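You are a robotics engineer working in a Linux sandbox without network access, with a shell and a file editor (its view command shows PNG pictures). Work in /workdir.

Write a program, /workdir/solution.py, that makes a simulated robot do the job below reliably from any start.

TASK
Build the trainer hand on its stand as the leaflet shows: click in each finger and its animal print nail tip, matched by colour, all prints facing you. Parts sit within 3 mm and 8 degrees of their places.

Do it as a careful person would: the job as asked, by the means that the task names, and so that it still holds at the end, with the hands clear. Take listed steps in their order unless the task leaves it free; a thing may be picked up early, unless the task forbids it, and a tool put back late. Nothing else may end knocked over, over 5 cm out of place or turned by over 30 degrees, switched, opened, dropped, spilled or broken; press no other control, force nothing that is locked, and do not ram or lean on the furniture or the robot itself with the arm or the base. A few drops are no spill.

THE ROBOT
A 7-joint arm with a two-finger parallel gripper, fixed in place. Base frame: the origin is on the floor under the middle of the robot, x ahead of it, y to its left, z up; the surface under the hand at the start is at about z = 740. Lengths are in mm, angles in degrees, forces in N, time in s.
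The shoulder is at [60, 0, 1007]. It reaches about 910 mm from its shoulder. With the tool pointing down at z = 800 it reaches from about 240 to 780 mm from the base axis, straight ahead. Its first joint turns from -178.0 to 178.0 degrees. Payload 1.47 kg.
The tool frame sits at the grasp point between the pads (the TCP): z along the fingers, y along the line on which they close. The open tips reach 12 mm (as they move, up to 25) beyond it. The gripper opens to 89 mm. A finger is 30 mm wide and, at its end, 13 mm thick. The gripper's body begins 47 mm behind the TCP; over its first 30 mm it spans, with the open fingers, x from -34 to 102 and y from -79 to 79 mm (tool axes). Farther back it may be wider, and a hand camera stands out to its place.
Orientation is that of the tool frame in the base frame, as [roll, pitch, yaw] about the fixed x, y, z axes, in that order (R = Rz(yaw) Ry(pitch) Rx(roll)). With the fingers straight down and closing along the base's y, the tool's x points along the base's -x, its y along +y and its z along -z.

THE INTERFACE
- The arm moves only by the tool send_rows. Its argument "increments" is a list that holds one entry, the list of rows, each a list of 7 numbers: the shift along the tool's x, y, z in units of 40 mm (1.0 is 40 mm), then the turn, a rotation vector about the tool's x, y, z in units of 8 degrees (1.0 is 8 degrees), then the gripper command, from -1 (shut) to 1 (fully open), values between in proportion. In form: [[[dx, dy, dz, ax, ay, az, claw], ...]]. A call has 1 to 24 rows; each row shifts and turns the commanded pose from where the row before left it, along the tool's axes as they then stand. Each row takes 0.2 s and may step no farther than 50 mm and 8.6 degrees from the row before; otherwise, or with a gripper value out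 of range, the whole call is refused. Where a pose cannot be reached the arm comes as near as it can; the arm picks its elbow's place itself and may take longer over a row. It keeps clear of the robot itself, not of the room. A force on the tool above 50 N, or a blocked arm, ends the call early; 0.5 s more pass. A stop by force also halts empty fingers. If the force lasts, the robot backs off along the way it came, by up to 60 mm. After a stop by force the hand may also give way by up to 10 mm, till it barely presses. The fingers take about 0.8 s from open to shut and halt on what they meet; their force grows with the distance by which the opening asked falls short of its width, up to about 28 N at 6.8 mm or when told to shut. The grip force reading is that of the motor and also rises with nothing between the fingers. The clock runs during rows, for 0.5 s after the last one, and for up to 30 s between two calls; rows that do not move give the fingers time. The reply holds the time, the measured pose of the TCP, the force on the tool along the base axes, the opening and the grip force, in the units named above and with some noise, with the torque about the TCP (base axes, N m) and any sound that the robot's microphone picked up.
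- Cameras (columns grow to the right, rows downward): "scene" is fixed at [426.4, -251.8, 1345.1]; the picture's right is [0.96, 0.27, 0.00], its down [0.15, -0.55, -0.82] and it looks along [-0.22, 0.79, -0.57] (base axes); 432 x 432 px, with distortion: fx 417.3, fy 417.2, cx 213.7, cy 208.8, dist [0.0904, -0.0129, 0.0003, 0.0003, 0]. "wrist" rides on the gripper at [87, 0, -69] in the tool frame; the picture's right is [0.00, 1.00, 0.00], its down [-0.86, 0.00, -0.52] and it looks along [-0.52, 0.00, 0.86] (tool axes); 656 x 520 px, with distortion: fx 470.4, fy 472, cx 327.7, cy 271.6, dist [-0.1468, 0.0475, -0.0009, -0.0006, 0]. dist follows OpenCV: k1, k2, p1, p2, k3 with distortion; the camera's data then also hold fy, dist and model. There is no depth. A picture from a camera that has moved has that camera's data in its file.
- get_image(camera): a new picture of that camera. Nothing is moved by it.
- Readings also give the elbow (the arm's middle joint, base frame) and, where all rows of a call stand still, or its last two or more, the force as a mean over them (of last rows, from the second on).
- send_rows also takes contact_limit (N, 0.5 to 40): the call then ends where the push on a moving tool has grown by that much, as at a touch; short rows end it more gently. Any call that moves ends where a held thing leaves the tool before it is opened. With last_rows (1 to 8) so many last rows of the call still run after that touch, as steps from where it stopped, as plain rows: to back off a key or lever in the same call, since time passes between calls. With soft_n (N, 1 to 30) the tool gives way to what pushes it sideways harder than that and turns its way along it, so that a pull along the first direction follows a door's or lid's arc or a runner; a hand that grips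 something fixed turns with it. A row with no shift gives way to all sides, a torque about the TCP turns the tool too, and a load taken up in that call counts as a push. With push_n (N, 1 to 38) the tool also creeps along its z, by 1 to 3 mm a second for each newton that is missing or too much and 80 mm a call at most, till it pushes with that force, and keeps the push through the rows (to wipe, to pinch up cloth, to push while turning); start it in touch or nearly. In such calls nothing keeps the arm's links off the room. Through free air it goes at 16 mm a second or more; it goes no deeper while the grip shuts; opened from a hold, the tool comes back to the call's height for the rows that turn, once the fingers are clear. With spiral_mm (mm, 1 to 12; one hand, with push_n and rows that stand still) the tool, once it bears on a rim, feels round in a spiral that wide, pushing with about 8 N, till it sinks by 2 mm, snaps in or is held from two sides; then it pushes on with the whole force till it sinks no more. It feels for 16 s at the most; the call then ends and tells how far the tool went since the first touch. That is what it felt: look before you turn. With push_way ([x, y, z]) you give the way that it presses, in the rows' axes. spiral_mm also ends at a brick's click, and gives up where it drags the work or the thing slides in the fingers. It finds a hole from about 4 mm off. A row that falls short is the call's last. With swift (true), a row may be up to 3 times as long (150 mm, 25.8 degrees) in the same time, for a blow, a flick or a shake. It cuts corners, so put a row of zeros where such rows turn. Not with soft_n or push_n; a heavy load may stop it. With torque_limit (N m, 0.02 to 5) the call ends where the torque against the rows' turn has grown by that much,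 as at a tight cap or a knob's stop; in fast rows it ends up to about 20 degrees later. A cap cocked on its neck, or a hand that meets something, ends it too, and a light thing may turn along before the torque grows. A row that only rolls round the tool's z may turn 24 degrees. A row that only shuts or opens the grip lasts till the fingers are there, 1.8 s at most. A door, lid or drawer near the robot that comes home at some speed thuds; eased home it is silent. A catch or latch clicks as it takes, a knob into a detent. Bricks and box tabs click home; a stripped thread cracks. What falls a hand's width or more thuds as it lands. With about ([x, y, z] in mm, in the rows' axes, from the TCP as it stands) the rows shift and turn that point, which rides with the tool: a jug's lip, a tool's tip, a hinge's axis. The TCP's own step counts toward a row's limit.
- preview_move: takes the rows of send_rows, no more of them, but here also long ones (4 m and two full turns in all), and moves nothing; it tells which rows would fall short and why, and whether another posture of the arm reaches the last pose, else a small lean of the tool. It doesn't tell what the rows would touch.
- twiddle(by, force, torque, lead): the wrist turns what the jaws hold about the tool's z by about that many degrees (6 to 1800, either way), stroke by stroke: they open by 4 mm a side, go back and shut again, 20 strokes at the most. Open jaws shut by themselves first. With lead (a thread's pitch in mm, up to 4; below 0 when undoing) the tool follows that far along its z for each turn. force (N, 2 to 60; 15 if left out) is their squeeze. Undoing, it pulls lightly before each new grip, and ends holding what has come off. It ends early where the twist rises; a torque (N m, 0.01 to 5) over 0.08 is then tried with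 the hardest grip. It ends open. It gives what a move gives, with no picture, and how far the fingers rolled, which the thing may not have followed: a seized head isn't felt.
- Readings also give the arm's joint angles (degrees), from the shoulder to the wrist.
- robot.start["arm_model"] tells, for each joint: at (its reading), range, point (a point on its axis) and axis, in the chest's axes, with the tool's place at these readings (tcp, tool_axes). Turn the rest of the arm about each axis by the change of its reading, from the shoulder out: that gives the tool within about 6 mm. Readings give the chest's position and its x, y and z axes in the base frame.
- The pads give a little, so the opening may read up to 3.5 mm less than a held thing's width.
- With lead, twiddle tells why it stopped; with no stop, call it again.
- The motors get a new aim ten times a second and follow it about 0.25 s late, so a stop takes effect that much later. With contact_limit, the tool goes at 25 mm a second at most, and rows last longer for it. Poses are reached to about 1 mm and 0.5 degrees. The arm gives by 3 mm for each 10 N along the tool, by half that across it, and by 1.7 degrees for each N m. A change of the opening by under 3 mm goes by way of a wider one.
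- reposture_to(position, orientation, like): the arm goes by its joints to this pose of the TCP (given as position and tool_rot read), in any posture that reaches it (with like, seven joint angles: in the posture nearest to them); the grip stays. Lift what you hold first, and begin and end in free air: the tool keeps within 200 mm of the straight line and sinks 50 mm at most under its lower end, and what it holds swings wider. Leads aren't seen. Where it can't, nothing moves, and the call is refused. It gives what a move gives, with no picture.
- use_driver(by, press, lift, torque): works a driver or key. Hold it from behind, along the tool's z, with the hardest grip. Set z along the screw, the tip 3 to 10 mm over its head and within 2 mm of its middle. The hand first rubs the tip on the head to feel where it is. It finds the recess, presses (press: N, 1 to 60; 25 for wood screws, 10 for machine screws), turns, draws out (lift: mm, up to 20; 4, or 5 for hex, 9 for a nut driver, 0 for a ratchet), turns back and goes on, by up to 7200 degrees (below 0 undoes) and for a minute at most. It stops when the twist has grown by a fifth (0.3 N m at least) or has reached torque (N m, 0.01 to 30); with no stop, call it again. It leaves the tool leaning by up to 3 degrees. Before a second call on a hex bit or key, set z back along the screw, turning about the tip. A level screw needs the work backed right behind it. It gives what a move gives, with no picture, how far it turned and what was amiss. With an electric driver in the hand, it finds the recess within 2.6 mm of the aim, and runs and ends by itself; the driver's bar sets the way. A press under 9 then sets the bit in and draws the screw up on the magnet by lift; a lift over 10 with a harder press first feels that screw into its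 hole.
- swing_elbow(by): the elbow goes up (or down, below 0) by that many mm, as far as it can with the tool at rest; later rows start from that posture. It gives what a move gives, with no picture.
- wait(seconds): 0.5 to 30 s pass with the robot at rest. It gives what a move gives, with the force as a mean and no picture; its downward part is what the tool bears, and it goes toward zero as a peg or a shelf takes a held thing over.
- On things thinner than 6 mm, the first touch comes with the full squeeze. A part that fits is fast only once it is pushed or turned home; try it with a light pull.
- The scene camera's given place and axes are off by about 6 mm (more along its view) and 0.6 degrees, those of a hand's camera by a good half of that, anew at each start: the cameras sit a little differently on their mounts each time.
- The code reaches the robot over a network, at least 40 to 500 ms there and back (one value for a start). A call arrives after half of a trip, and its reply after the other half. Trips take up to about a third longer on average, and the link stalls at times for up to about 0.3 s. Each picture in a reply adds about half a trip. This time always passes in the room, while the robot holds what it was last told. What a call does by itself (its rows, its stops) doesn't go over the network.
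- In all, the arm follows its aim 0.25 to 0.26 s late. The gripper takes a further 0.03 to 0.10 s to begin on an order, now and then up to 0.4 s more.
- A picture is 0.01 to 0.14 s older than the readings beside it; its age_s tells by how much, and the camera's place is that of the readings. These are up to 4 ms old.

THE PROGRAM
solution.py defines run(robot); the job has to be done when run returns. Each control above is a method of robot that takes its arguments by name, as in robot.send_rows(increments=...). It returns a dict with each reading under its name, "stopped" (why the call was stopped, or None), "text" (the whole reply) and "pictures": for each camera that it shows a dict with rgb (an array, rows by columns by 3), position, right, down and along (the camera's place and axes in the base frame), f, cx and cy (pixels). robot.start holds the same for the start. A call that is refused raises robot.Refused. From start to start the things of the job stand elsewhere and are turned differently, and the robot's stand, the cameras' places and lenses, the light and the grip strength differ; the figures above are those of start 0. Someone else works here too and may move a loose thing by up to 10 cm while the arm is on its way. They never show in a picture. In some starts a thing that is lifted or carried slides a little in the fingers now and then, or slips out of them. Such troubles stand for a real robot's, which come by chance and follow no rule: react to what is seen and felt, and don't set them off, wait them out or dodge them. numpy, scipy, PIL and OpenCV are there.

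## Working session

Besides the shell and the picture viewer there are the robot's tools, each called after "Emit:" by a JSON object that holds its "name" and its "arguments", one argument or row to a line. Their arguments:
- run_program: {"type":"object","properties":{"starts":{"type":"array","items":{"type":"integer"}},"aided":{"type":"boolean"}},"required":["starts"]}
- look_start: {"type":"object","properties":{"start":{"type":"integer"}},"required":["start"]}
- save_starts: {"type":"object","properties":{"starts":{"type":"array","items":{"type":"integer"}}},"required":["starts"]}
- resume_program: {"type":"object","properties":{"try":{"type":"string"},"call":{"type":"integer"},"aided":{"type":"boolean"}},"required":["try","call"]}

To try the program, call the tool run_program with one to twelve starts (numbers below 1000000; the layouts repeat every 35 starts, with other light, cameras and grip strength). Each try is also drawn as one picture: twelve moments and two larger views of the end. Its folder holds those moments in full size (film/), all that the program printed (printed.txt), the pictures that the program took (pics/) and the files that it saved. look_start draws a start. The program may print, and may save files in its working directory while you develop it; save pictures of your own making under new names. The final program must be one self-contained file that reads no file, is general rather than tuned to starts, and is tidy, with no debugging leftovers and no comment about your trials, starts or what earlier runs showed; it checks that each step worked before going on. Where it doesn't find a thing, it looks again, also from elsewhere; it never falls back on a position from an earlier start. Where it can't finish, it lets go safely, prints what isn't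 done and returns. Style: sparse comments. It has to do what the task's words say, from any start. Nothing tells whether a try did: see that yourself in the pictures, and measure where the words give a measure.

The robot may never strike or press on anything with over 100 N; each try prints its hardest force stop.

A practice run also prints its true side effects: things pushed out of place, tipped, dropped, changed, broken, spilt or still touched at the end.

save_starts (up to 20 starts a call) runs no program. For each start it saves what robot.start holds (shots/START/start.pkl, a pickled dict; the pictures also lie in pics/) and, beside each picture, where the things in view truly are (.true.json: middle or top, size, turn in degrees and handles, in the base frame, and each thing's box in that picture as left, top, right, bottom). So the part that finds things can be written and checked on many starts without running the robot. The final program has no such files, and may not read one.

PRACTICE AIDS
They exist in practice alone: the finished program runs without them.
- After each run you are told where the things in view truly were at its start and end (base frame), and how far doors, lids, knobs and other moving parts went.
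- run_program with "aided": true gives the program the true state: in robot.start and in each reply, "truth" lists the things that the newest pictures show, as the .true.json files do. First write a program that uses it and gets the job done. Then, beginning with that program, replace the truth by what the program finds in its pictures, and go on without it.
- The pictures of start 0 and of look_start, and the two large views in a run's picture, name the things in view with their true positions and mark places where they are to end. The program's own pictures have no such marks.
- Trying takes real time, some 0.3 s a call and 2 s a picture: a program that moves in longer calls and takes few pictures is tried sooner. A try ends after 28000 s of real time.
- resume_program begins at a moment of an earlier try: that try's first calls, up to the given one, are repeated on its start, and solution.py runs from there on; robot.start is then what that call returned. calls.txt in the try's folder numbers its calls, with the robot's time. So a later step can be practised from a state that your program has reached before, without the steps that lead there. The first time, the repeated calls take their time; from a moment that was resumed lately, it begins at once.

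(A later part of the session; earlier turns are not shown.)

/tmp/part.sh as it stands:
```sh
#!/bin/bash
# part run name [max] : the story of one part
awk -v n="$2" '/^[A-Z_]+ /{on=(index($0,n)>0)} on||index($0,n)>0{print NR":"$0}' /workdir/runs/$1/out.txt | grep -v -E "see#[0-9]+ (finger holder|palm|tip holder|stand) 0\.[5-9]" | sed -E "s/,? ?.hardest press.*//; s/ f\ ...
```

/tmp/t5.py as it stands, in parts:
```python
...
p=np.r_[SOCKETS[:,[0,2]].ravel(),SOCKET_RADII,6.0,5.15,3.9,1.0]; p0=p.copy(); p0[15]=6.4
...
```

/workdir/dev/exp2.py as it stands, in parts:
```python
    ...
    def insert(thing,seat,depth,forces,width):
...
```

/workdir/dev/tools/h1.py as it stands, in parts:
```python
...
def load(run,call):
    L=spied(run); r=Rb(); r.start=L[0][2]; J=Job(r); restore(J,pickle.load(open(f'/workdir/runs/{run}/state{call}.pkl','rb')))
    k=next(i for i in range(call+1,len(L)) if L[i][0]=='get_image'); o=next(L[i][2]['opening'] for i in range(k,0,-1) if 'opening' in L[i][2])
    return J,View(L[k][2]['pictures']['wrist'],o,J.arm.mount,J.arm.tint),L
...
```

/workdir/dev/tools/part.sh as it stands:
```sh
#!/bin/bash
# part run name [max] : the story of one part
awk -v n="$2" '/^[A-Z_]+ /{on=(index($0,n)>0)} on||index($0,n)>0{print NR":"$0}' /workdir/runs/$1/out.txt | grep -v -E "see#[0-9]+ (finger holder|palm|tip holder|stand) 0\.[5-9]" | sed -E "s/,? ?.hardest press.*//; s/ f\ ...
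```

View /tmp/m.jpg

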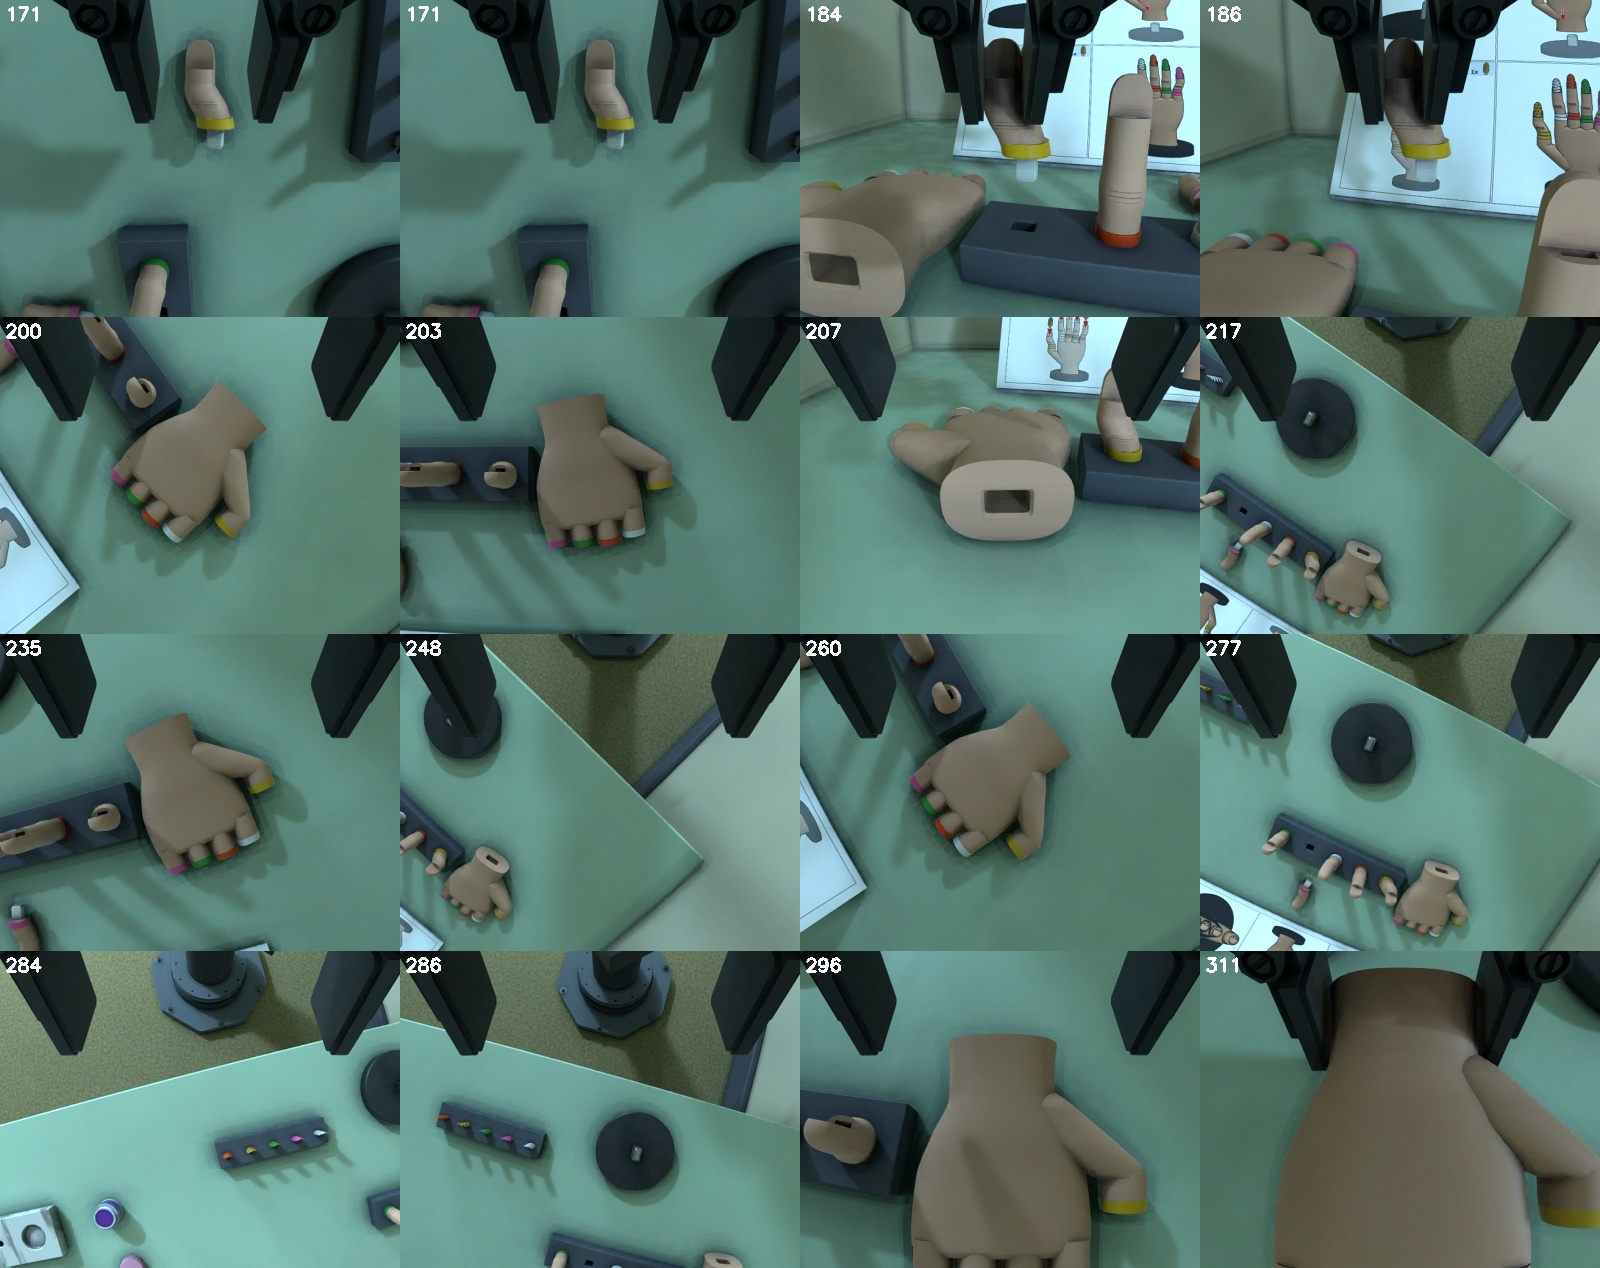

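```bash
cd /workdir; cp solution.py /tmp/solution_032.py; cat > /tmp/stub.py <<'E'
import sys; sys.path.insert(0,'/workdir/dev')
from devrun import run
E
cp /tmp/stub.py solution.py
```

```text
(no output)
```

Emit:
{"name": "run_program", "arguments": {
  "starts": [177,179],
  "aided": true
}}

```text
start 177: the program ran to its end; ended at 1457 s after 746 calls; force stops 0; side effects: none; picture: runs/033_start177/film.png
truly, at the start (base frame, mm): hand stand middle [279.0, 500.0, 761.0], turned -132.0 degrees; trainer palm middle [221.0, 689.0, 802.0], turned -83.0 degrees; trainer thumb middle [511.0, 513.0, 750.0], turned -124.0 degrees; leopard nail tip middle [483.0, 338.0, 771.0], turned -46.0 degrees; trainer index finger middle [352.0, 593.0, 750.0], turned -39.0 degrees; zebra nail tip middle [409.0, 414.0, 771.0], turned -46.0 degrees; trainer middle finger middle [363.0, 680.0, 789.0], turned -45.0 degrees; tiger nail tip middle [507.0, 312.0, 771.0], turned -46.0 degrees; trainer ring finger middle [457.0, 586.0, 786.0], turned -45.0 degrees; snake nail tip middle [458.0, 363.0, 771.0], turned -46.0 degrees; trainer little finger middle [480.0, 695.0, 749.0], turned 122.0 degrees; cheetah nail tip middle [434.0, 389.0, 771.0], turned -46.0 degrees
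truly, at the end (base frame, mm): hand stand middle [279.0, 499.0, 761.0], turned 146.0 degrees; trainer palm middle [266.0, 507.0, 820.0], turned -31.0 degrees; trainer thumb middle [222.0, 533.0, 861.0], turned -31.0 degrees; leopard nail tip middle [215.0, 532.0, 886.0], turned -30.0 degrees; trainer index finger middle [249.0, 517.0, 905.0], turned -31.0 degrees; zebra nail tip middle [244.0, 514.0, 937.0], turned -30.0 degrees; trainer middle finger middle [269.0, 505.0, 912.0], turned -30.0 degrees; tiger nail tip middle [266.0, 501.0, 948.0], turned -31.0 degrees; trainer ring finger middle [289.0, 493.0, 906.0], turned -30.0 degrees; snake nail tip middle [287.0, 489.0, 939.0], turned -30.0 degrees; trainer little finger middle [310.0, 480.0, 895.0], turned -30.0 degrees; cheetah nail tip middle [311.0, 474.0, 920.0], turned -31.0 degrees; tip holder middle [451.0, 360.0, 750.0], turned -45.0 degrees; finger holder middle [397.0, 649.0, 750.0], turned -45.0 degrees
Setback: the index finger turned in the jaws
Setback: the index finger slipped out
Setback: the little finger was moved
Setback: the snake nail tip slipped out
Setback: the tiger nail tip slipped out
The hand is built.

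start 179: the program ran to its end; ended at 1658 s after 743 calls; force stops 0; side effects: ph cheetah on the floor; picture: runs/033_start179/film.png
truly, at the start (base frame, mm): hand stand middle [267.0, 500.0, 761.0], turned 68.0 degrees; trainer palm middle [154.0, 615.0, 802.0], turned 8.0 degrees; trainer thumb middle [306.0, 768.0, 750.0], turned 44.0 degrees; leopard nail tip middle [476.0, 331.0, 771.0], turned -56.0 degrees; trainer index finger middle [447.0, 622.0, 750.0], turned -152.0 degrees; zebra nail tip middle [417.0, 419.0, 771.0], turned -56.0 degrees; trainer middle finger middle [277.0, 677.0, 789.0], turned -42.0 degrees; tiger nail tip middle [496.0, 302.0, 771.0], turned -56.0 degrees; trainer ring finger middle [376.0, 587.0, 786.0], turned -42.0 degrees; snake nail tip middle [456.0, 361.0, 771.0], turned -56.0 degrees; trainer little finger middle [343.0, 703.0, 748.0], turned 7.0 degrees; cheetah nail tip middle [437.0, 390.0, 771.0], turned -56.0 degrees; tip holder middle [457.0, 361.0, 750.0], turned -56.0 degrees
truly, at the end (base frame, mm): hand stand middle [267.0, 501.0, 761.0], turned 141.0 degrees; trainer palm middle [256.0, 510.0, 820.0], turned -40.0 degrees; trainer thumb middle [216.0, 542.0, 861.0], turned -40.0 degrees; leopard nail tip middle [209.0, 542.0, 886.0], turned -38.0 degrees; trainer index finger middle [240.0, 523.0, 905.0], turned -40.0 degrees; zebra nail tip middle [235.0, 521.0, 937.0], turned -40.0 degrees; trainer middle finger middle [258.0, 508.0, 912.0], turned -39.0 degrees; tiger nail tip middle [255.0, 504.0, 948.0], turned -39.0 degrees; trainer ring finger middle [276.0, 493.0, 906.0], turned -40.0 degrees; snake nail tip middle [274.0, 489.0, 939.0], turned -40.0 degrees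; trainer little finger middle [295.0, 477.0, 895.0], turned -39.0 degrees; finger holder middle [309.0, 649.0, 750.0], turned -42.0 degrees; tip holder middle [455.0, 359.0, 750.0], turned -56.0 degrees
Setback: a closer look shows no way to grip the thumb
Setback: the index finger can't be set down as it sits in the jaws
REFUSED reposture_to it found no way there; nothing moved
REFUSED reposture_to it found no way there; nothing moved
Setback: the little finger slipped out
Setback: the cheetah nail tip slipped out
Not fitted: cheetah nail tip
```

```bash
cd /workdir; cp /tmp/solution_032.py solution.py; /tmp/py - <<'E'
import glob,json,numpy as np
r='/workdir/runs/032_start177'
calls=[l.split() for l in open(r+'/calls.txt')]
g=[(int(c[0]),float(c[1])) for c in calls if c[-1]=='get_image']
have=sorted(int(f.split('/')[-1].split('_')[0]) for f in glob.glob(r+'/pics/*_wrist.png'))[1:]
print(len(g),len(have))
for (c,t),h in zip(g,have):
    if 195<c<420 or c>800:
        j=json.load(open(r+'/pics/%03d_wrist.json'%h)); p=np.array(j['position']); a=np.array(j['along']); 
        print('%d/%d@%.0f %s>%s'%(c,h,t,p.round().astype(int).tolist(),(p+a*(760-p[2])/a[2])[:2].round().astype(int).tolist()),end=' | ')
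print(); print([c[-1][:3] for c in calls[-130:]])
E
```

```text
330 330
197/228@492 [294, 535, 999]>[277, 497] | 200/231@503 [269, 774, 1007]>[270, 773] | 203/235@508 [270, 774, 1006]>[271, 773] | 205/237@520 [266, 748, 925]>[272, 757] | 215/248@536 [69, 531, 1184]>[69, 604] | 217/250@538 [294, 479, 1184]>[327, 544] | 219/252@541 [475, 334, 1183]>[531, 380] | 221/254@543 [369, 354, 1190]>[368, 354] | 223/256@545 [151, 459, 1192]>[150, 460] | 225/258@554 [294, 534, 998]>[278, 495] | 227/260@564 [268, 775, 1006]>[268, 775] | 230/264@568 [269, 778, 1006]>[269, 777] | 232/266@580 [287, 777, 908]>[261, 743] | 243/277@596 [234, 505, 1184]>[258, 574] | 245/280@598 [428, 383, 1186]>[482, 437] | 247/282@601 [553, 193, 1185]>[624, 217] | 249/284@603 [460, 244, 1191]>[462, 242] | 251/286@605 [284, 414, 1190]>[288, 412] | 253/288@613 [292, 538, 997]>[276, 499] | 255/290@621 [267, 780, 1007]>[268, 779] | 258/293@625 [268, 778, 1007]>[268, 778] | 260/296@636 [287, 779, 908]>[261, 746] | 275/311@661 [153, 681, 891]>[192, 676] | 282/319@671 [168, 685, 956]>[225, 672] | 284/321@680 [104, 690, 826]>[244, 668] | 299/336@702 [303, 478, 929]>[227, 542] | 304/342@710 [152, 524, 1183]>[167, 597] | 306/344@713 [366, 436, 1182]>[410, 496] | 308/346@716 [522, 267, 1184]>[589, 303] | 310/348@718 [420, 301, 1190]>[420, 300] | 312/350@721 [219, 441, 1191]>[220, 441] | 318/357@758 [212, 419, 962]>[212, 419] | 326/365@776 [154, 522, 1182]>[168, 596] | 330/369@784 [69, 532, 1186]>[71, 607] | 333/372@786 [292, 477, 1183]>[327, 546] | 336/376@790 [368, 355, 1190]>[368, 353] | 338/378@792 [148, 461, 1189]>[149, 462] | 340/380@825 [294, 534, 1003]>[278, 495] | 342/383@834 [322, 770, 973]>[331, 713] | 346/387@839 [365, 753, 974]>[324, 714] | 350/391@854 [235, 507, 1187]>[260, 575] | 352/393@856 [431, 384,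 1187]>[485, 438] | 354/395@859 [555, 194, 1187]>[625, 220] | 356/397@861 [464, 246, 1195]>[464, 243] | 358/399@863 [289, 415, 1192]>[290, 411] | 360/401@871 [297, 536, 1001]>[280, 496] | 362/404@879 [328, 769, 976]>[332, 709] | 366/408@884 [370, 750, 974]>[326, 713] | 370/412@900 [153, 523, 1185]>[166, 597] | 372/414@902 [367, 436, 1184]>[409, 496] | 374/416@904 [520, 264, 1185]>[587, 301] | 376/418@906 [421, 303, 1190]>[421, 303] | 378/420@909 [218, 444, 1191]>[219, 442] | 380/422@918 [295, 536, 999]>[279, 497] | 382/425@927 [307, 766, 974]>[330, 712] | 386/429@933 [376, 738, 973]>[324, 714] | 391/434@950 [69, 532, 1183]>[71, 606] | 393/436@953 [294, 479, 1181]>[328, 546] | 395/438@955 [472, 336, 1183]>[531, 383] | 397/440@957 [367, 354, 1189]>[369, 355] | 399/442@960 [151, 463, 1189]>[151, 462] | 401/444@970 [295, 534, 1000]>[278, 495] | 403/447@978 [320, 768, 976]>[329, 710] | 407/451@983 [368, 754, 974]>[327, 713] | 411/455@997 [232, 505, 1184]>[257, 575] | 413/457@1000 [428, 384, 1184]>[483, 437] | 415/459@1002 [555, 192, 1184]>[627, 219] | 417/461@1004 [462, 241, 1191]>[464, 240] | 419/463@1007 [284, 409, 1190]>[285, 410] | 801/857@1938 [520, 264, 1184]>[585, 302] | 803/859@1940 [421, 301, 1189]>[422, 299] | 805/861@1942 [221, 441, 1188]>[223, 439] | 807/863@1950 [294, 536, 996]>[277, 498] | 810/866@1954 [133, 574, 979]>[194, 463] | 813/869@1958 [303, 525, 979]>[192, 464] | 815/871@1963 [223, 518, 843]>[187, 413] | 828/884@1980 [69, 532, 1183]>[70, 606] | 830/886@1982 [294, 480, 1184]>[328, 547] | 832/888@1984 [472, 336, 1182]>[531, 384] | 834/890@1986 [369, 356, 1190]>[370, 356] | 836/892@1989 [153, 462, 1190]>[154, 463] | 838/894@1997 [295, 537, 999]>[279, 497] | 841/897@2001 [94, 550, 980]>[191, 467] | 844/901@2005 [270, 564, 980]>[188, 468] | 846/903@2010 [217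, 522, 841]>[183, 419] | 859/916@2027 [233, 503, 1183]>[258, 574] | 861/918@2029 [430, 384, 1183]>[482, 437] | 863/920@2032 [556, 191, 1183]>[626, 217] | 865/922@2034 [460, 242, 1190]>[462, 241] | 867/924@2036 [287, 413, 1191]>[289, 412] | 869/926@2043 [294, 534, 999]>[277, 495] | 871/928@2046 [164, 595, 977]>[186, 471] | 874/931@2050 [309, 495, 979]>[186, 472] | 877/934@2059 [209, 503, 877]>[187, 435] | 886/943@2074 [152, 522, 1185]>[164, 597] | 888/945@2076 [365, 433, 1184]>[409, 494] | 890/947@2078 [520, 266, 1182]>[585, 305] | 892/949@2080 [419, 302, 1191]>[420, 302] | 894/951@2083 [220, 443, 1188]>[221, 442] | 896/953@2090 [294, 537, 998]>[277, 500] | 899/956@2094 [122, 582, 979]>[185, 472] | 902/959@2098 [293, 536, 979]>[184, 472] | 905/963@2110 [159, 363, 902]>[172, 401] | 917/975@2135 [276, 646, 895]>[240, 658] | 919/977@2138 [320, 603, 914]>[278, 617] | 927/985@2149 [272, 644, 954]>[210, 670] | 932/990@2156 [69, 533, 1183]>[70, 606] | 934/992@2159 [295, 476, 1183]>[330, 544] | 936/994@2161 [476, 336, 1183]>[534, 381] | 938/996@2163 [369, 354, 1191]>[372, 354] | 940/998@2166 [148, 462, 1189]>[149, 462] | 942/1000@2197 [294, 533, 996]>[278, 495] | 945/1003@2202 [57, 742, 972]>[160, 674] | 948/1006@2206 [278, 719, 972]>[164, 674] | 951/1009@2213 [106, 707, 828]>[245, 653] | 963/1022@2232 [233, 503, 1183]>[258, 573] | 965/1024@2235 [427, 382, 1185]>[478, 437] | 967/1026@2237 [557, 189, 1184]>[627, 216] | 969/1028@2239 [464, 243, 1191]>[465, 243] | 971/1030@2242 [287, 412, 1190]>[286, 410] | 973/1032@2261 [294, 536, 998]>[277, 497] | 975/1034@2264 [186, 733, 972]>[209, 613] | 978/1037@2268 [332, 635, 973]>[212, 610] | 981/1040@2283 [195, 673, 829]>[255, 537] | 995/1054@2304 [304, 476, 930]>[226, 542] | 1000/1059@2312 [152, 524, 1183]>[165, 597] | 1002/1061@2315 [364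, 437, 1185]>[410, 496] | 1004/1063@2318 [520, 266, 1183]>[587, 302] | 1006/1065@2320 [418, 304, 1191]>[418, 302] | 1008/1067@2323 [220, 443, 1188]>[223, 441] | 1014/1074@2345 [212, 419, 962]>[212, 419] | 1022/1082@2358 [153, 525, 1184]>[165, 598] | 1025/1085@2363 [365, 436, 1184]>[409, 496] | 1033/1093@2373 [67, 533, 1182]>[70, 606] | 1035/1095@2376 [292, 479, 1180]>[323, 546] | 1039/1099@2382 [235, 504, 1184]>[263, 576] | 1041/1101@2385 [289, 413, 1192]>[290, 414] | 
['sen', 'sen', 'sen', 'get', 'sen', 'sen', 'rep', 'sen', 'get', 'sen', 'get', 'sen', 'get', 'sen', 'get', 'sen', 'get', 'sen', 'get', 'rep', 'sen', 'get', 'rep', 'sen', 'get', 'rep', 'sen', 'get', 'sen', 'sen', 'sen', 'sen', 'sen', 'sen', 'sen', 'sen', 'sen', 'rep', 'sen', 'get', 'sen', 'get', 'sen', 'get', 'sen', 'get', 'sen', 'get', 'sen', 'get', 'sen', 'get', 'rep', 'sen', 'get', 'rep', 'sen', 'get', 'sen', 'sen', 'sen', 'sen', 'sen', 'sen', 'sen', 'sen', 'sen', 'sen', 'rep', 'rep', 'sen', 'get', 'sen', 'sen', 'rep', 'sen', 'get', 'sen', 'get', 'sen', 'get', 'sen', 'get', 'sen', 'get', 'sen', 'sen', 'sen', 'sen', 'sen', 'get', 'sen', 'sen', 'sen', 'sen', 'sen', 'sen', 'sen', 'get', 'rep', 'sen', 'get', 'sen', 'sen', 'sen', 'sen', 'sen', 'sen', 'sen', 'get', 'sen', 'get', 'sen', 'sen', 'sen', 'get', 'sen', 'get', 'sen', 'sen', 'sen', 'sen', 'sen', 'sen', 'sen', 'sen', 'sen', 'sen', 'sen', 'sen']
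```

```bash
cd /workdir; /tmp/part.sh 033_start179 cheetah 1 30; grep -n "REFUSED" -B6 -A6 runs/033_start179/out.txt | cut -c1-150 | head -40
```

```text
 locate cheetahN [437 389 771], -56, [-0.00 -0.00 1.00], tip holder TRUE@16 [437 390 771] y-56 t0
 plan cheetahN [little t0 w3 c0.0]
280:TAKE cheetahN @986s call 463
 see#74 cheetahN 0.86 d[-1.2 -0.6 0] r[0.1 0 0.2] 
 plan cheetahN [little t0 w3 c0.0]
 cl3 dz0 1003s p[435.1, 389.5, 805.4] o24.1 
  dz0.2 1007s p[436.5, 389.7, 804.6] o2.8 
285:PLACE cheetahN little @1009s call 473
286: !! TROUBLE the cheetahN slipped out 1011s p[310.0, 468.7, 971.7] o0.2 stopped: the held thing left the tool; the commanded po
 locate cheetahN False TRUE@493 [-422 324 2] y-83 t90
 plan cheetahN []
 locate cheetahN False TRUE@583 [-422 324 2] y-83 t90
 plan cheetahN []
 locate cheetahN False TRUE@600 [-422 324 2] y-83 t90
 plan cheetahN []
 locate cheetahN False TRUE@617 [-422 324 2] y-83 t90
 plan cheetahN []
 locate cheetahN False TRUE@634 [-422 324 2] y-83 t90
 plan cheetahN []
 locate cheetahN False TRUE@651 [-422 324 2] y-83 t90
 plan cheetahN []
 locate cheetahN False TRUE@668 [-422 324 2] y-83 t90
 plan cheetahN []
 locate cheetahN False TRUE@685 [-422 324 2] y-83 t90
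 plan cheetahN []
 locate cheetahN False TRUE@702 [-422 324 2] y-83 t90
 plan cheetahN []
 locate cheetahN False TRUE@719 [-422 324 2] y-83 t90
 plan cheetahN []
 locate cheetahN False TRUE@736 [-422 324 2] y-83 t90
```

```bash
cd /workdir; cat dev/src/c_vision.py; cat /tmp/h1.py; cat dev/harness.py
```

```text
# ---------------------------------------------------------------- pictures

CAMERA = pose([86.8, 0, -69.5], turn(Y, -31.16) @ turn(UP, 90))


def looking(target, azimuth, elevation, away):
    """The tool pose from which the wrist camera looks at the target."""
    along = heading(azimuth) * np.cos(np.radians(elevation)) - UP * np.sin(np.radians(elevation))
    right = heading(azimuth + 90)
    return pose(target - along * away, np.stack([right, np.cross(along, right), along], 1)) @ inv(CAMERA)


def log_colours(rgb):
    """Log R/G, log B/G and log G."""
    log = np.log(cv2.GaussianBlur(rgb.astype(np.float32), (0, 0), 0.8) + 3)
    return np.dstack([log[..., 0] - log[..., 1], log[..., 2] - log[..., 1], log[..., 1]])


def table_tint(views):
    """The log colour of the table, which is the greenest large thing in the views."""
    some = np.vstack([log_colours(view.rgb)[::4, ::4].reshape(-1, 3) for view in views])
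    red = some @ [1, 0.2, 0]
    tint = np.median(some[red < np.percentile(red, 35)], 0)
    for _ in range(3):
        tint = np.median(some[(abs(red - tint @ [1, 0.2, 0]) < 0.04) & (abs(some[:, 1] - tint[1]) < 0.25)], 0)
    return tint


def label_pixels(rgb, tint):
    """Each pixel's material, judged against the table's colour."""
    a, blue, light = np.moveaxis(log_colours(rgb) - tint, -1, 0)
    red = a + 0.2 * blue
    neutral = (red > 0) & (red < 0.27) & (blue > -0.06)
    raw = np.log(cv2.GaussianBlur(rgb.mean(2, dtype=np.float32), (0, 0), 0.5) + 10)
    closed, opened = (cv2.morphologyEx(raw, way, np.ones((5, 5))) for way in (cv2.MORPH_CLOSE, cv2.MORPH_OPEN))
    striped = cv2.medianBlur(closed - opened, 3) > 0.25
    rules = [(TOP, (abs(red) < 0.06) & (abs(blue) < 0.22)), (GREEN, (red < -0.1) & (blue < -0.08)),
             (WHITE, neutral & ((light > -0.5) | striped)), (DARK, neutral), (PINK, (red > 0.45) & (blue > 0.17)),
             (ORANGE, a > 0.54), (YELLOW, (a > 0.2) & (blue < -0.28)), (SKIN, (red > 0.27) & (blue < 0.2))]
    return np.select([hit for _, hit in rules], [label for label, _ in rules], OTHER).astype(np.uint8)


class View:
    """A picture of the wrist camera; mount is the error of that camera's given place."""

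    def __init__(self, picture, opening, mount, tint):
        axes = np.stack([picture["right"], picture["down"], picture["along"]], 1)
        self.given = pose(picture["position"], Rotation.from_matrix(axes).as_matrix())
        self.tool, self.opening, self.mount, self.tint = self.given @ inv(CAMERA), opening, mount, tint
        self.f = np.array([picture["f"], picture.get("fy", picture["f"])])
        self.centre = np.array([picture["cx"], picture["cy"]])
        self.dist = np.array(picture.get("dist", np.zeros(5)), float)
        self.rgb = picture["rgb"]
        self.size = np.array(self.rgb.shape[1::-1])
        self.hand = jaws_mesh(opening)

    @cached_property
    def labels(self):
        return label_pixels(self.rgb, self.tint)

    @cached_property
    def image(self):
        """The picture with the table's brightness at 100 and the shadows opened up."""
        return 200 * np.sqrt(cv2.GaussianBlur(self.rgb.astype(np.float32), (0, 0), 0.6) / np.exp(self.tint[2]))

    @property
    def T(self):
        return self.given @ self.mount

    def pixels(self, points):
        """Pixels of points given in the camera's frame."""
        x, y = np.moveaxis(points[..., :2] / np.maximum(points[..., 2:], 1), -1, 0)
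        r = np.minimum(x * x + y * y, 1.5)
        k1, k2, p1, p2, k3 = self.dist.tolist()
        gain = 1 + r * (k1 + r * (k2 + r * k3))
        u = x * gain + 2 * p1 * x * y + p2 * (r + 2 * x * x)
        v = y * gain + p1 * (r + 2 * y * y) + 2 * p2 * x * y
        return np.stack([u, v], -1) * self.f + self.centre

    def project(self, points):
        return self.pixels(apply(inv(self.T), points))

    def inside(self, uv, margin=4):
        return ((uv > margin) & (uv < self.size - 1 - margin)).all(-1)

    def parent(self, thing):
        """The frame that the thing's pose is given in, seen from the camera."""
        return inv(self.T) @ self.tool if thing.held else inv(self.T)

    def silhouette(self, points, margin):
        mask = np.zeros(self.labels.shape, np.uint8)
        if points[:, 2].max() > 20:
            hull = cv2.convexHull(np.clip(self.pixels(points), -3000, 3000).astype(np.int32))
            cv2.fillConvexPoly(mask, hull, 1)
            cv2.polylines(mask, [hull], True, 1, 2 * margin)
        return mask > 0

    def unexplained(self, things):
        """The labels, but for those of the jaws and of the given things."""
        labels = self.labels.copy()
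        for box in self.hand.V.reshape(-1, 16, 3):
            labels[self.silhouette(apply(inv(self.T) @ self.tool, box), 5)] = UNKNOWN
        for thing in things:
            own = np.isin(self.labels, (DARK, WHITE)) if thing.main == DARK else self.labels != TOP
            labels[own & self.silhouette(apply(self.parent(thing) @ thing.T, thing.mesh.V), 2)] = UNKNOWN
        return labels

    def read(self, labels, points):
        """The labels at points given in the camera's frame."""
        uv = self.pixels(points)
        seen = self.inside(uv, 0) & (points[..., 2] > 20)
        uv = (uv * seen[..., None] + 0.5).astype(int)
        return np.where(seen, labels[uv[..., 1], uv[..., 0]], UNKNOWN)

    def cast(self, things, rays):
        """Depth, material and normal of what each ray meets first; material -1 is the background."""
        depth, material, normal = np.full(len(rays), np.inf), np.full(len(rays), -1), np.zeros((len(rays), 3))
        bodies = [(t.mesh, self.parent(t) @ t.T) for t in things] + [(self.hand, inv(self.T) @ self.tool)]
        directions = unit(np.c_[rays, np.ones(len(rays))])
        for mesh, T in bodies:
            middle = apply(T, mesh.middle)
            if norm(np.cross(directions, middle), axis=1).min(initial=np.inf) > mesh.radius:
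                continue
            face, z = mesh.cast(T, rays)
            first = z < depth
            depth[first], material[first] = z[first], mesh.material[face[first]]
            normal[first] = mesh.N[face[first]] @ T[:3, :3].T
        return depth, material, normal


def outline(view, thing, others, step):
    """Points on the thing's visible edges: in the camera's frame, as pixels, normals, and materials on both sides."""
    mesh, T = thing.mesh, view.parent(thing) @ thing.T
    front = mesh.facing(inv(T)[:3, 3])[mesh.sides]
    edges = mesh.edges[(front[:, 0] != front[:, 1]) | (mesh.sharp & front[:, 0])]
    A, B = apply(T, mesh.V[edges[:, 0]]), apply(T, mesh.V[edges[:, 1]])
    length = np.minimum(norm(view.pixels(A) - view.pixels(B), axis=1), 1000) + 1e-9
    total = np.cumsum(length)
    at = np.arange(step / 2, total[-1], step)
    k = np.searchsorted(total, at)
    P = B[k] + ((total[k] - at) / length[k])[:, None] * (A - B)[k]
    uv = view.pixels(P)
    normal = unit(view.pixels(P + 0.01 * (B - A)[k]) - uv)[:, ::-1] * [1, -1]
    ok = view.inside(uv) & (P[:, 2] > 20)
    P, uv, normal = P[ok], uv[ok], normal[ok]
    rays = P[:, :2] / P[:, 2:] + np.array([-0.3, 0.3, -2, 2])[:, None, None] * normal / view.f
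    depth, material, N = view.cast([thing] + [t for t in others if t is not thing], rays.reshape(-1, 2))
    depth, material, N = depth.reshape(4, -1), material.reshape(4, -1), N.reshape(4, -1, 3)
    ok = (depth[:2].max(0) > P[:, 2] - 0.6) & (depth[:2].min(0) > P[:, 2] - 3) & (material[:2] == material[2:]).all(0)
    jump = abs(np.diff(np.minimum(depth[:2], 1e4), axis=0))[0]
    ok &= (material[0] != material[1]) | ((N[2] * N[3]).sum(1) < 0.8) | (jump > 15)
    ok &= apply(view.T, P)[:, 2] > TABLE - 1.5
    return P[ok], uv[ok], normal[ok], material[:2, ok]


def find_edges(view, uv, normal, materials, reach):
    """For each point: how far along its normal a fitting edge is, how clear, and the clarity at each half pixel."""
    s = np.arange(-reach - 3, reach + 3.01, 0.5)
    line = (uv[:, None] + s[:, None] * normal[:, None]).astype(np.float32)
    along = (normal[:, ::-1] * [1, -1])[:, None].astype(np.float32)
    profile = np.mean([cv2.remap(view.image, line + k * along, None, cv2.INTER_CUBIC, borderMode=cv2.BORDER_REPLICATE)
                       for k in (-1, 0, 1)], 0)
    slope = norm(profile[:, 7:-5] - profile[:, 5:-7], axis=2)
    labels = cv2.remap(view.labels, line, None, cv2.INTER_NEAREST, borderMode=cv2.BORDER_REPLICATE)
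    sides = []
    for own, other, starts in ((0, 1, (0, 2)), (1, 0, (10, 12))):
        own, other = materials[own, :, None], materials[other, :, None]
        unlike = (labels != other) & ((labels != DARK) | (other != HAND))
        fits = np.where(own < 0, unlike, (labels == own) | (own > DARK))
        fits |= (own == GREY) & ((labels == WHITE) | (labels == DARK)) | (own == DARK) & (labels == WHITE)
        sides.append(np.any([fits[:, k:k + slope.shape[1]] for k in starts], 0))
    s, gate = s[6:-6], 0.2 + 0.8 * (sides[0] & sides[1])
    peak = np.zeros(slope.shape, bool)
    peak[:, 1:-1] = (slope[:, 1:-1] >= slope[:, 2:]) & (slope[:, 1:-1] > slope[:, :-2])
    score = np.sqrt(slope) * peak * gate * np.exp(-0.7 * (s / reach) ** 2)
    i, k = np.arange(len(uv)), np.clip(score.argmax(1), 1, len(s) - 2)
    a, b, c = slope[i, k - 1], slope[i, k], slope[i, k + 1]
    offset = s[k] + np.clip(0.25 * (a - c) / np.minimum(a - 2 * b + c, -1e-6), -0.5, 0.5)
    clear = np.clip((slope - 2.5) / 8, 0, 1) * gate * peak
    return np.c_[offset, clear[i, k], clear]


def vote(J, clear, spread):
    """The step, of many that are tried, which brings the most points onto edges."""
    steps = np.random.default_rng(0).normal(size=(4000, len(spread)))
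    clear = cv2.GaussianBlur(cv2.dilate(np.pad(clear, 1), np.ones((1, 7))), (9, 1), 0)[1:-1]
    at = np.clip(2 * (J * spread) @ steps.T + clear.shape[1] / 2, 0, clear.shape[1] - 1).astype(int)
    return steps[np.take_along_axis(clear, at, 1).sum(0).argmax()] * spread


def refine(targets, others, reaches=(8, 5, 3, 2, 2), mount_doubt=None):
    """Fits (thing, views, doubt) targets, with what is fast to them, to edges; returns the shares of edges found.

    Doubt is the spread of a thing's present pose: three shifts and three turns about its middle.
    A reach of over 12 pixels is searched by voting. With mount_doubt, the camera's mount is fitted too.
    """
    mount, calibrate = targets[0][1][0].mount, mount_doubt is not None
    spread = np.concatenate([doubt for _, _, doubt in targets] + [mount_doubt if calibrate else np.full(6, 1e-6)])
    moved = np.r_[np.zeros(6 * len(targets)), untwist(mount) if calibrate else np.zeros(6)]
    for reach in reaches:
        rows = [np.zeros((0, len(moved) + 4 * reach + 6))]
        for n, (thing, views, _) in enumerate(targets):
            for view, member in product(views, [thing] + [t for t in others if t.fast and t.base is thing]):
                P, uv, normal, materials = outline(view, member, others, 3 if reach < 4 else 5)
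                if not len(P):
                    continue
                zoom = np.maximum(130 / P[:, 2:], 1)
                g = np.stack([((view.pixels(P + 0.01 * e) - uv) * normal).sum(1) * 100 for e in np.eye(3)], 1) / zoom
                parent, J = view.parent(thing), np.zeros((len(P), len(moved)))
                J[:, 6 * n:6 * n + 3] = g @ parent[:3, :3]
                J[:, 6 * n + 3:6 * n + 6] = np.radians(np.cross(P - apply(parent, thing.middle), g) @ parent[:3, :3])
                J[:, -6:] = -np.c_[g, np.radians(np.cross(P, g))]
                rows.append(np.c_[J, np.full(len(P), n), find_edges(view, uv, normal * zoom, materials, reach + 0.5)])
        J, found, clear = np.split(np.vstack(rows), [len(moved), len(moved) + 3], 1)
        (owner, offset, weight), step = found.T, vote(J, clear, spread) if reach > 12 else np.zeros(len(moved))
        for _ in range(6 * (reach <= 12)):
            w = 0.3 * weight / (1 + ((offset - J @ step) / max(reach / 3, 0.7)) ** 2) ** 2
            stiffness = J.T @ (J * w[:, None]) + np.diag(spread ** -2.0)
            step = np.linalg.solve(stiffness, J.T @ (w * offset) - moved / spread ** 2)
        moved += step
        poses = [pose(t.middle) @ twist(x) @ pose(-t.middle) @ t.T
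                 for (t, _, _), x in zip(targets, step.reshape(-1, 6))]
        for (thing, _, _), T in zip(targets, poses):
            thing.T = T
        mount[:] = mount @ twist(step[-6:])
    found = (weight > 0.3) & (abs(offset - J @ step) < 1.2)
    return [found[owner == n].sum() / max((owner == n).sum(), 30) for n in range(len(targets))]


def likeness(thing, poses, sights, n=None):
    """How well the colours in (view, labels) sights bear out each pose, from 0 to 1; n limits the points."""
    score = np.ones(len(poses))
    for k, (P, N, material) in enumerate(thing.probes):
        halo, rise = material is None, N @ poses[0, 2, :3]
        use = np.flatnonzero((abs(rise) < 0.4 if halo else rise > -0.2) | (n is None))[:n and n * (1 + halo)]
        P, N, hits, total = P[use].astype(np.float32), N[use].astype(np.float32), 0, 0
        for view, labels in sights:
            T = (view.parent(thing) @ poses).astype(np.float32)
            turned = T[:, :3, :3].transpose(0, 2, 1)
            points = P @ turned + T[:, None, :3, 3]
            facing = -np.einsum("ijk,ijk->ij", N @ turned, points) / np.sqrt(np.einsum("ijk,ijk->ij", points, points))
            found = view.read(labels, points)
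            seen = (found != UNKNOWN) & (abs(facing) < 0.16 if halo else facing > 0.25)
            hits += (seen & (found != thing.main if halo else found == material[use])).sum(1)
            total += seen.sum(1)
        share = (hits + 0.3 * bool(n)) / (total + 0.03 * len(P) + 0.5)
        score *= share ** 2 if k == 0 or halo else 0.1 + 0.9 * np.minimum(1.5 * share, 1)
    return score


def uprights(x):
    """Poses on the table for rows of x, y and yaw."""
    T = np.tile(np.eye(4), (len(x), 1, 1))
    T[:, :3, :3] = Rotation.from_euler("z", x[:, 2:], degrees=True).as_matrix()
    T[:, :2, 3], T[:, 2, 3] = x[:, :2], TABLE
    return T


def search(thing, rest, spots, sights):
    """The best few poses of the thing in that resting pose, with its middle over one of the spots."""
    core = apply(rest, thing.points.mean(0))
    rest = shifted(rest, core * [-1, -1, 0])
    points = np.c_[spots, np.full(len(spots), TABLE + core[2])]
    found = np.array([view.read(labels, apply(inv(view.T), points)) for view, labels in sights])
    likely = spots[(found == thing.main).sum(0) > 0.4 * (found != UNKNOWN).sum(0)]
    if not len(likely):
        return []
    spots = spots[cKDTree(likely).query(spots, distance_upper_bound=15)[0] < 15] if thing.mesh.radius > 60 else likely
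    yaws = np.arange(0, 360, 7.5 if thing.mesh.radius > 60 else 15.0)
    x = np.c_[np.repeat(spots, len(yaws), 0), np.tile(yaws, len(spots))]
    for n, keep in ((10, max(1500, len(x) // 8)), (40, 60), (None, 60)):
        parts = np.array_split(x, len(x) // 5000 + 1)
        score = np.concatenate([likeness(thing, uprights(part) @ rest, sights, n) for part in parts])
        x = x[np.argsort(-score)[:keep]]
    best = []
    while len(x) and len(best) < 2:
        top, x = x[0], x[(norm(x[:, :2] - x[0, :2], axis=1) > 15) | (abs(wrap(x[:, 2] - x[0, 2])) > 40)]
        for step in (3, 2, 1.5, 1):
            near = top + (np.mgrid[-1:2, -1:2, -1:2].reshape(3, -1).T * [step, step, 2.5 * step])
            top = near[likeness(thing, uprights(near) @ rest, sights).argmax()]
        best.append(uprights(top[None])[0] @ rest)
    return best


from harness import *
import lib
def load(run,call):
    L=spied(run); r=Rb(); r.start=L[0][2]; J=Job(r); restore(J,pickle.load(open(f'/workdir/runs/{run}/state{call}.pkl','rb')))
    k=next(i for i in range(call+1,len(L)) if L[i][0]=='get_image'); o=next(L[i][2]['opening'] for i in range(k,0,-1) if 'opening' in L[i][2])
    return J,View(L[k][2]['pictures']['wrist'],o,J.arm.mount,J.arm.tint),L
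class Rb: pass
def crop(view,things,others,t):
    im=overlay(view,things,others); c=np.clip(view.pixels(apply(view.parent(t),t.middle))*2,[260,260],[1052,780]).astype(int)
    return im[c[1]-260:c[1]+260,c[0]-260:c[0]+260][::-1,::-1,::-1]
if __name__=='__main__':
    J,v,L=load('018_start8',371); B,p=J.bench,J.load; T0=p.T; ims=[]
    print(untwist(T0))
    for d in (SQUARE_IN_HAND,np.array([2,1,3,2,3,1.]),IN_HAND):
        out=[]
        for T in [T0]+B.variants(p,[v]):
            p.T=T; s=refine([(p,[v],d)],B.known(),(10,6,3,2,2))[0]; out.append((s,likeness(p,p.T[None],B.sights(p,[v]))[0],p.T)); 
        p.T=T0
        for s,l,T in out: print('%.2f %.2f'%(s,l),apply(T,p.mesh.middle)-p.middle,turn_of(T@inv(T0)))
        print()
        p.T=max(out,key=lambda o:o[0]+.3*o[1])[2]; ims.append(crop(v,[p],B.known(),p)); p.T=T0
    cv2.imwrite('/tmp/m.jpg',np.hstack(ims))
from lib import *
import pickle,time,sys
np.set_printoptions(suppress=True,precision=2,linewidth=200)
CAL=pickle.load(open('/workdir/dev/cal.pkl','rb'))
def truth_cloud(T,skip=()):
    C=[]
    for n,t in T.items():
        if any(s in n for s in skip): continue
        h=np.array(t['size'])/2
        if t['tilt']>30: h=h[[0,2,1]]
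        P=box_cloud(-h,h,8 if h.max()<150 else 20)
        if 'leaflet' in n: P=P[P[:,2]<(P[:,1]+h[1])/h[1]*h[2]*1.3-h[2]+15]
        C.append(P@turn(UP,t['yaw']).T+t['centre'])
    return np.vstack(C)
def down(p,yaw): return pose(p,turn(UP,yaw)@np.diag([1.,-1,-1]))
def overlay(view,things,others=()):
    im=(np.clip(view.rgb.astype(float)*1.5/255,0,1)**0.85*255).astype(np.uint8); im=cv2.resize(im,None,fx=2,fy=2,interpolation=cv2.INTER_CUBIC)
    for t in things:
        P,uv,n,_=outline(view,t,list(things)+list(others),4)
        for p in uv*2+.5: cv2.circle(im,(int(p[0]*16),int(p[1]*16)),14,(0,255,255),-1,cv2.LINE_AA,4)
    return im
def brief(A):
    r=A.reply; extra={k:v for k,v in r.items() if k not in('text','pictures','truth','clock','position','tool_rot','force','moment','opening','gripper_force','joint angles','elbow','chest position','chest axes','mean force','arm_model') and v is not None and not k.startswith('joints allow') and not k.startswith('stopped in') and not k.startswith('hardest') and not k.startswith('stops so')}
    extra={k[:40]:str(v)[:(45 if k=='stopped' and 'as much' in v else 200)] for k,v in extra.items()}
    return '%.0fs p%s f%s m%s o%.1f %s'%(r['clock'],r['position'],A.force.round(1),r['moment'],r['opening'],extra)
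TRUE={}
class Spy:
    def __init__(s,robot): s._r=robot; s.start=robot.start; s.Refused=robot.Refused; s.n=0; s.f=open('spy.pkl','wb'); s.dump(('start',{},robot.start))
    def dump(s,x):
        r=dict(x[2])
        if 'pictures' in r: r['pictures']={k:dict(p,rgb=cv2.imencode('.png',p['rgb'])[1]) for k,p in r['pictures'].items()}
        pickle.dump((x[0],x[1],r),s.f); s.f.flush()
    def __getattr__(s,n):
        def call(**kw):
            try: r=getattr(s._r,n)(**kw)
            except s.Refused as e: print('REFUSED',n,str(e)[:150]); raise
            s.n+=1; s.dump((n,kw,r)); TRUE.update({t['name'].replace('trainer ','').replace('hand ',''):(s.n,t) for t in r.get('truth') or []}); return r
        return call
def spied(run):
    import glob
    f=open(glob.glob(f'/workdir/runs/{run}*/spy.pkl')[0],'rb'); L=[]
    while True:
        try: L.append(pickle.load(f))
        except Exception: break
        for p in L[-1][2].get('pictures',{}).values(): p['rgb']=cv2.imdecode(p['rgb'],1)
    return L
def tool_of(r): return pose(r['position'],Rotation.from_euler('xyz',r['tool_rot'],degrees=True).as_matrix())
def views_of(run,mount=None):
    mount=np.eye(4) if mount is None else mount; V=[]; o=89; T={}; tint=np.zeros(3)
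    for n,kw,r in spied(run):
        o=r.get('opening',o)
        for t in r.get('truth',[]): T.setdefault(t['name'],t)
        if n=='get_image' and 'wrist' in r['pictures']: V.append(View(r['pictures']['wrist'],o,mount,tint))
    tint[:]=table_tint(V[:5])
    return V,T
def true_things(T):
    out=[]
    def add(n,mesh,Tm,c=None): t=Thing(n,mesh,c); t.T=Tm; out.append(t)
    for n,t in T.items():
        c=np.array(t['centre']); U=upright([*c[:2],740],t['yaw'])
        if n=='hand stand': add(n,stand_mesh(),U)
        if n=='trainer palm': add(n,palm_mesh(),U@pose([14.5,0,0]))
        if n=='finger holder': add(n,holder_mesh(FINGER_HOLDER),U)
        if n=='tip holder': add(n,holder_mesh(TIP_HOLDER),U)
        for i in range(5):
            if n=='trainer '+FINGER_NAMES[i]:
                m=finger_mesh(i); R=turn(UP,t['yaw'])@turn(X,t['tilt'])
                add(n,m,pose(c-R@(m.middle-[0,0,.6]),R),i)
            if n==PRINT_NAMES[i]+' nail tip': add(n,nail_mesh(i),shifted(U,UP*20),i)
    return out
class Done(BaseException): pass
class Replay:
    class Refused(Exception): pass
    def __init__(s,run,upto=10**9): s.L=spied(run); s.start=s.L[0][2]; s.n=0; s.upto=upto
    def __getattr__(s,n):
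        def call(**kw):
            s.n+=1
            if s.n>=min(len(s.L),s.upto+1): raise Done()
            assert s.L[s.n][0]==n,(s.n,n,s.L[s.n][0]); return s.L[s.n][2]
        return call
def state_of(J):
    return dict(things={t.name:(t.local,t.base and t.base.name,t.held,t.fast) for t in J.bench.things},table=J.table,room=J.bench.room.astype(np.float32),mount=J.arm.mount.copy(),tint=J.arm.tint,
        load=J.load and J.load.name,rest=J.rest,aim=J.arm.aim,width=J.arm.width,reply={k:v for k,v in J.arm.reply.items() if k not in('pictures','text','truth')},surveys=J.surveys,failed=J.failed)
def restore(J,S):
    by={t.name:t for t in J.bench.things}
    for n,(T,b,h,f) in S['things'].items(): t=by[n]; t.local,t.base,t.held,t.fast=T,by.get(b),h,f
    J.table,J.bench.room,J.arm.tint,J.load,J.rest,J.surveys=S['table'],S['room'],S['tint'],by.get(S['load']),S['rest'],S['surveys']
    J.failed=S.get('failed',[]); J.stale=False; J.arm.mount[:]=S['mount']; J.arm.read(S['reply']); J.arm.aim,J.arm.width=S['aim'],S['width']; return J
def box_cloud(low, high, step):
    axes = [np.linspace(a, b, int((b - a) / step) + 2) for a, b in zip(low, high)]
    grid = np.stack(np.meshgrid(*axes), -1).reshape(-1, 3)
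    return grid[(np.isclose(grid, low) | np.isclose(grid, high)).any(1)]
```

```bash
cd /workdir; /tmp/pm 4 032_start177 336 357 383 387 871 934 963 975 977 985 1009 1040
```

```text
(no output)
```

View /tmp/m.jpg

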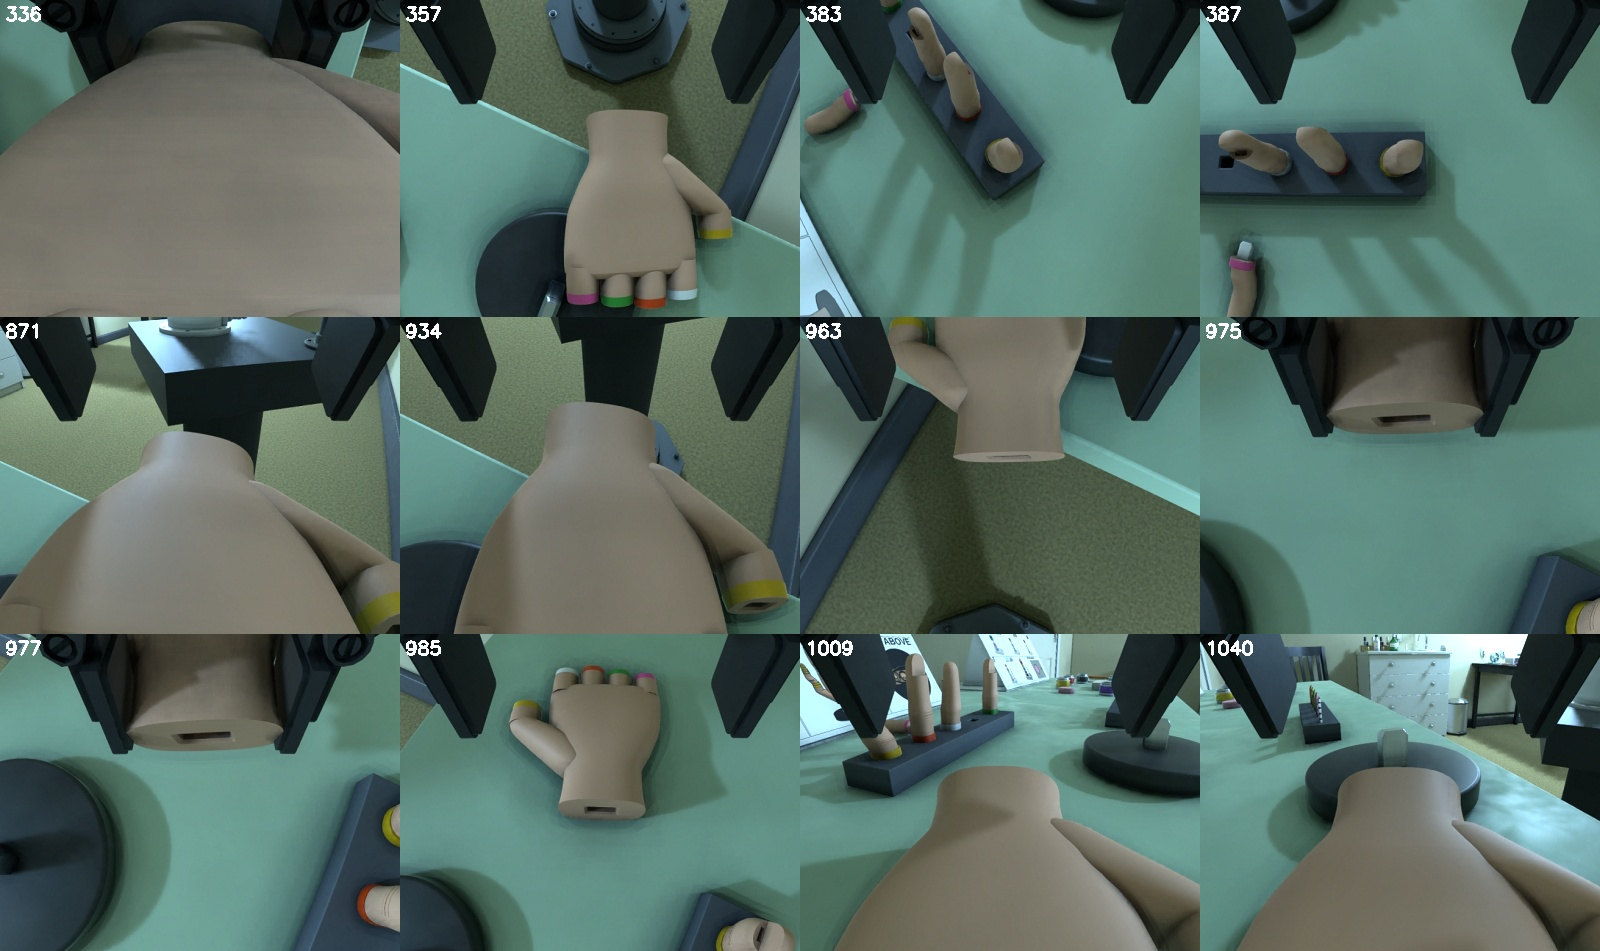

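```bash
cd /workdir/runs; for r in 02[5-9]* 03[0-3]*; do [ -f $r/printed.txt ] && grep -h Setback $r/printed.txt | sort -u; done | sed -E 's/(thumb|index finger|middle finger|ring finger|little finger)/FINGER/; s/(leopard|zebra|tiger|snake|cheetah) nail tip/NAIL/' | sort | uniq -c | sort -rn | head -40; ls -d 02[5-9]* 03[0-3]* | wc -l; grep -l "missed the palm" */printed.txt; grep -H "missed the palm" */out.txt | cut -c1-150 | head -20
```

```text
     69 Setback: the NAIL slipped out
     15 Setback: the FINGER slipped out
     14 Setback: the jaws missed the NAIL
      9 Setback: the arm did not get there
      8 Setback: the FINGER was moved
      7 Setback: a closer look shows no way to grip the NAIL
      6 Setback: a closer look shows no way to grip the FINGER
      5 Setback: the FINGER can't be set down as it sits in the jaws
      4 Setback: the palm slipped out
      4 Setback: the NAIL is not where it was
      4 Setback: a closer look does not show the NAIL
      3 Setback: the table could not be looked over
      3 Setback: the jaws found no hold on the NAIL
      3 Setback: the NAIL turned in the jaws
      2 Setback: the NAIL did not go in
      2 Setback: the FINGER did not go in
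      1 Setback: the stand is not where it was
      1 Setback: the palm was put down where the arm was
      1 Setback: the palm is not where it was
      1 Setback: the jaws missed the palm
      1 Setback: the arm has no room
      1 Setback: the NAIL does not sit well in the jaws
      1 Setback: the NAIL can't be set down as it sits in the jaws
      1 Setback: the FINGER turned in the jaws
      1 Setback: a closer look does not show the FINGER
54
032_start177/printed.txt
```

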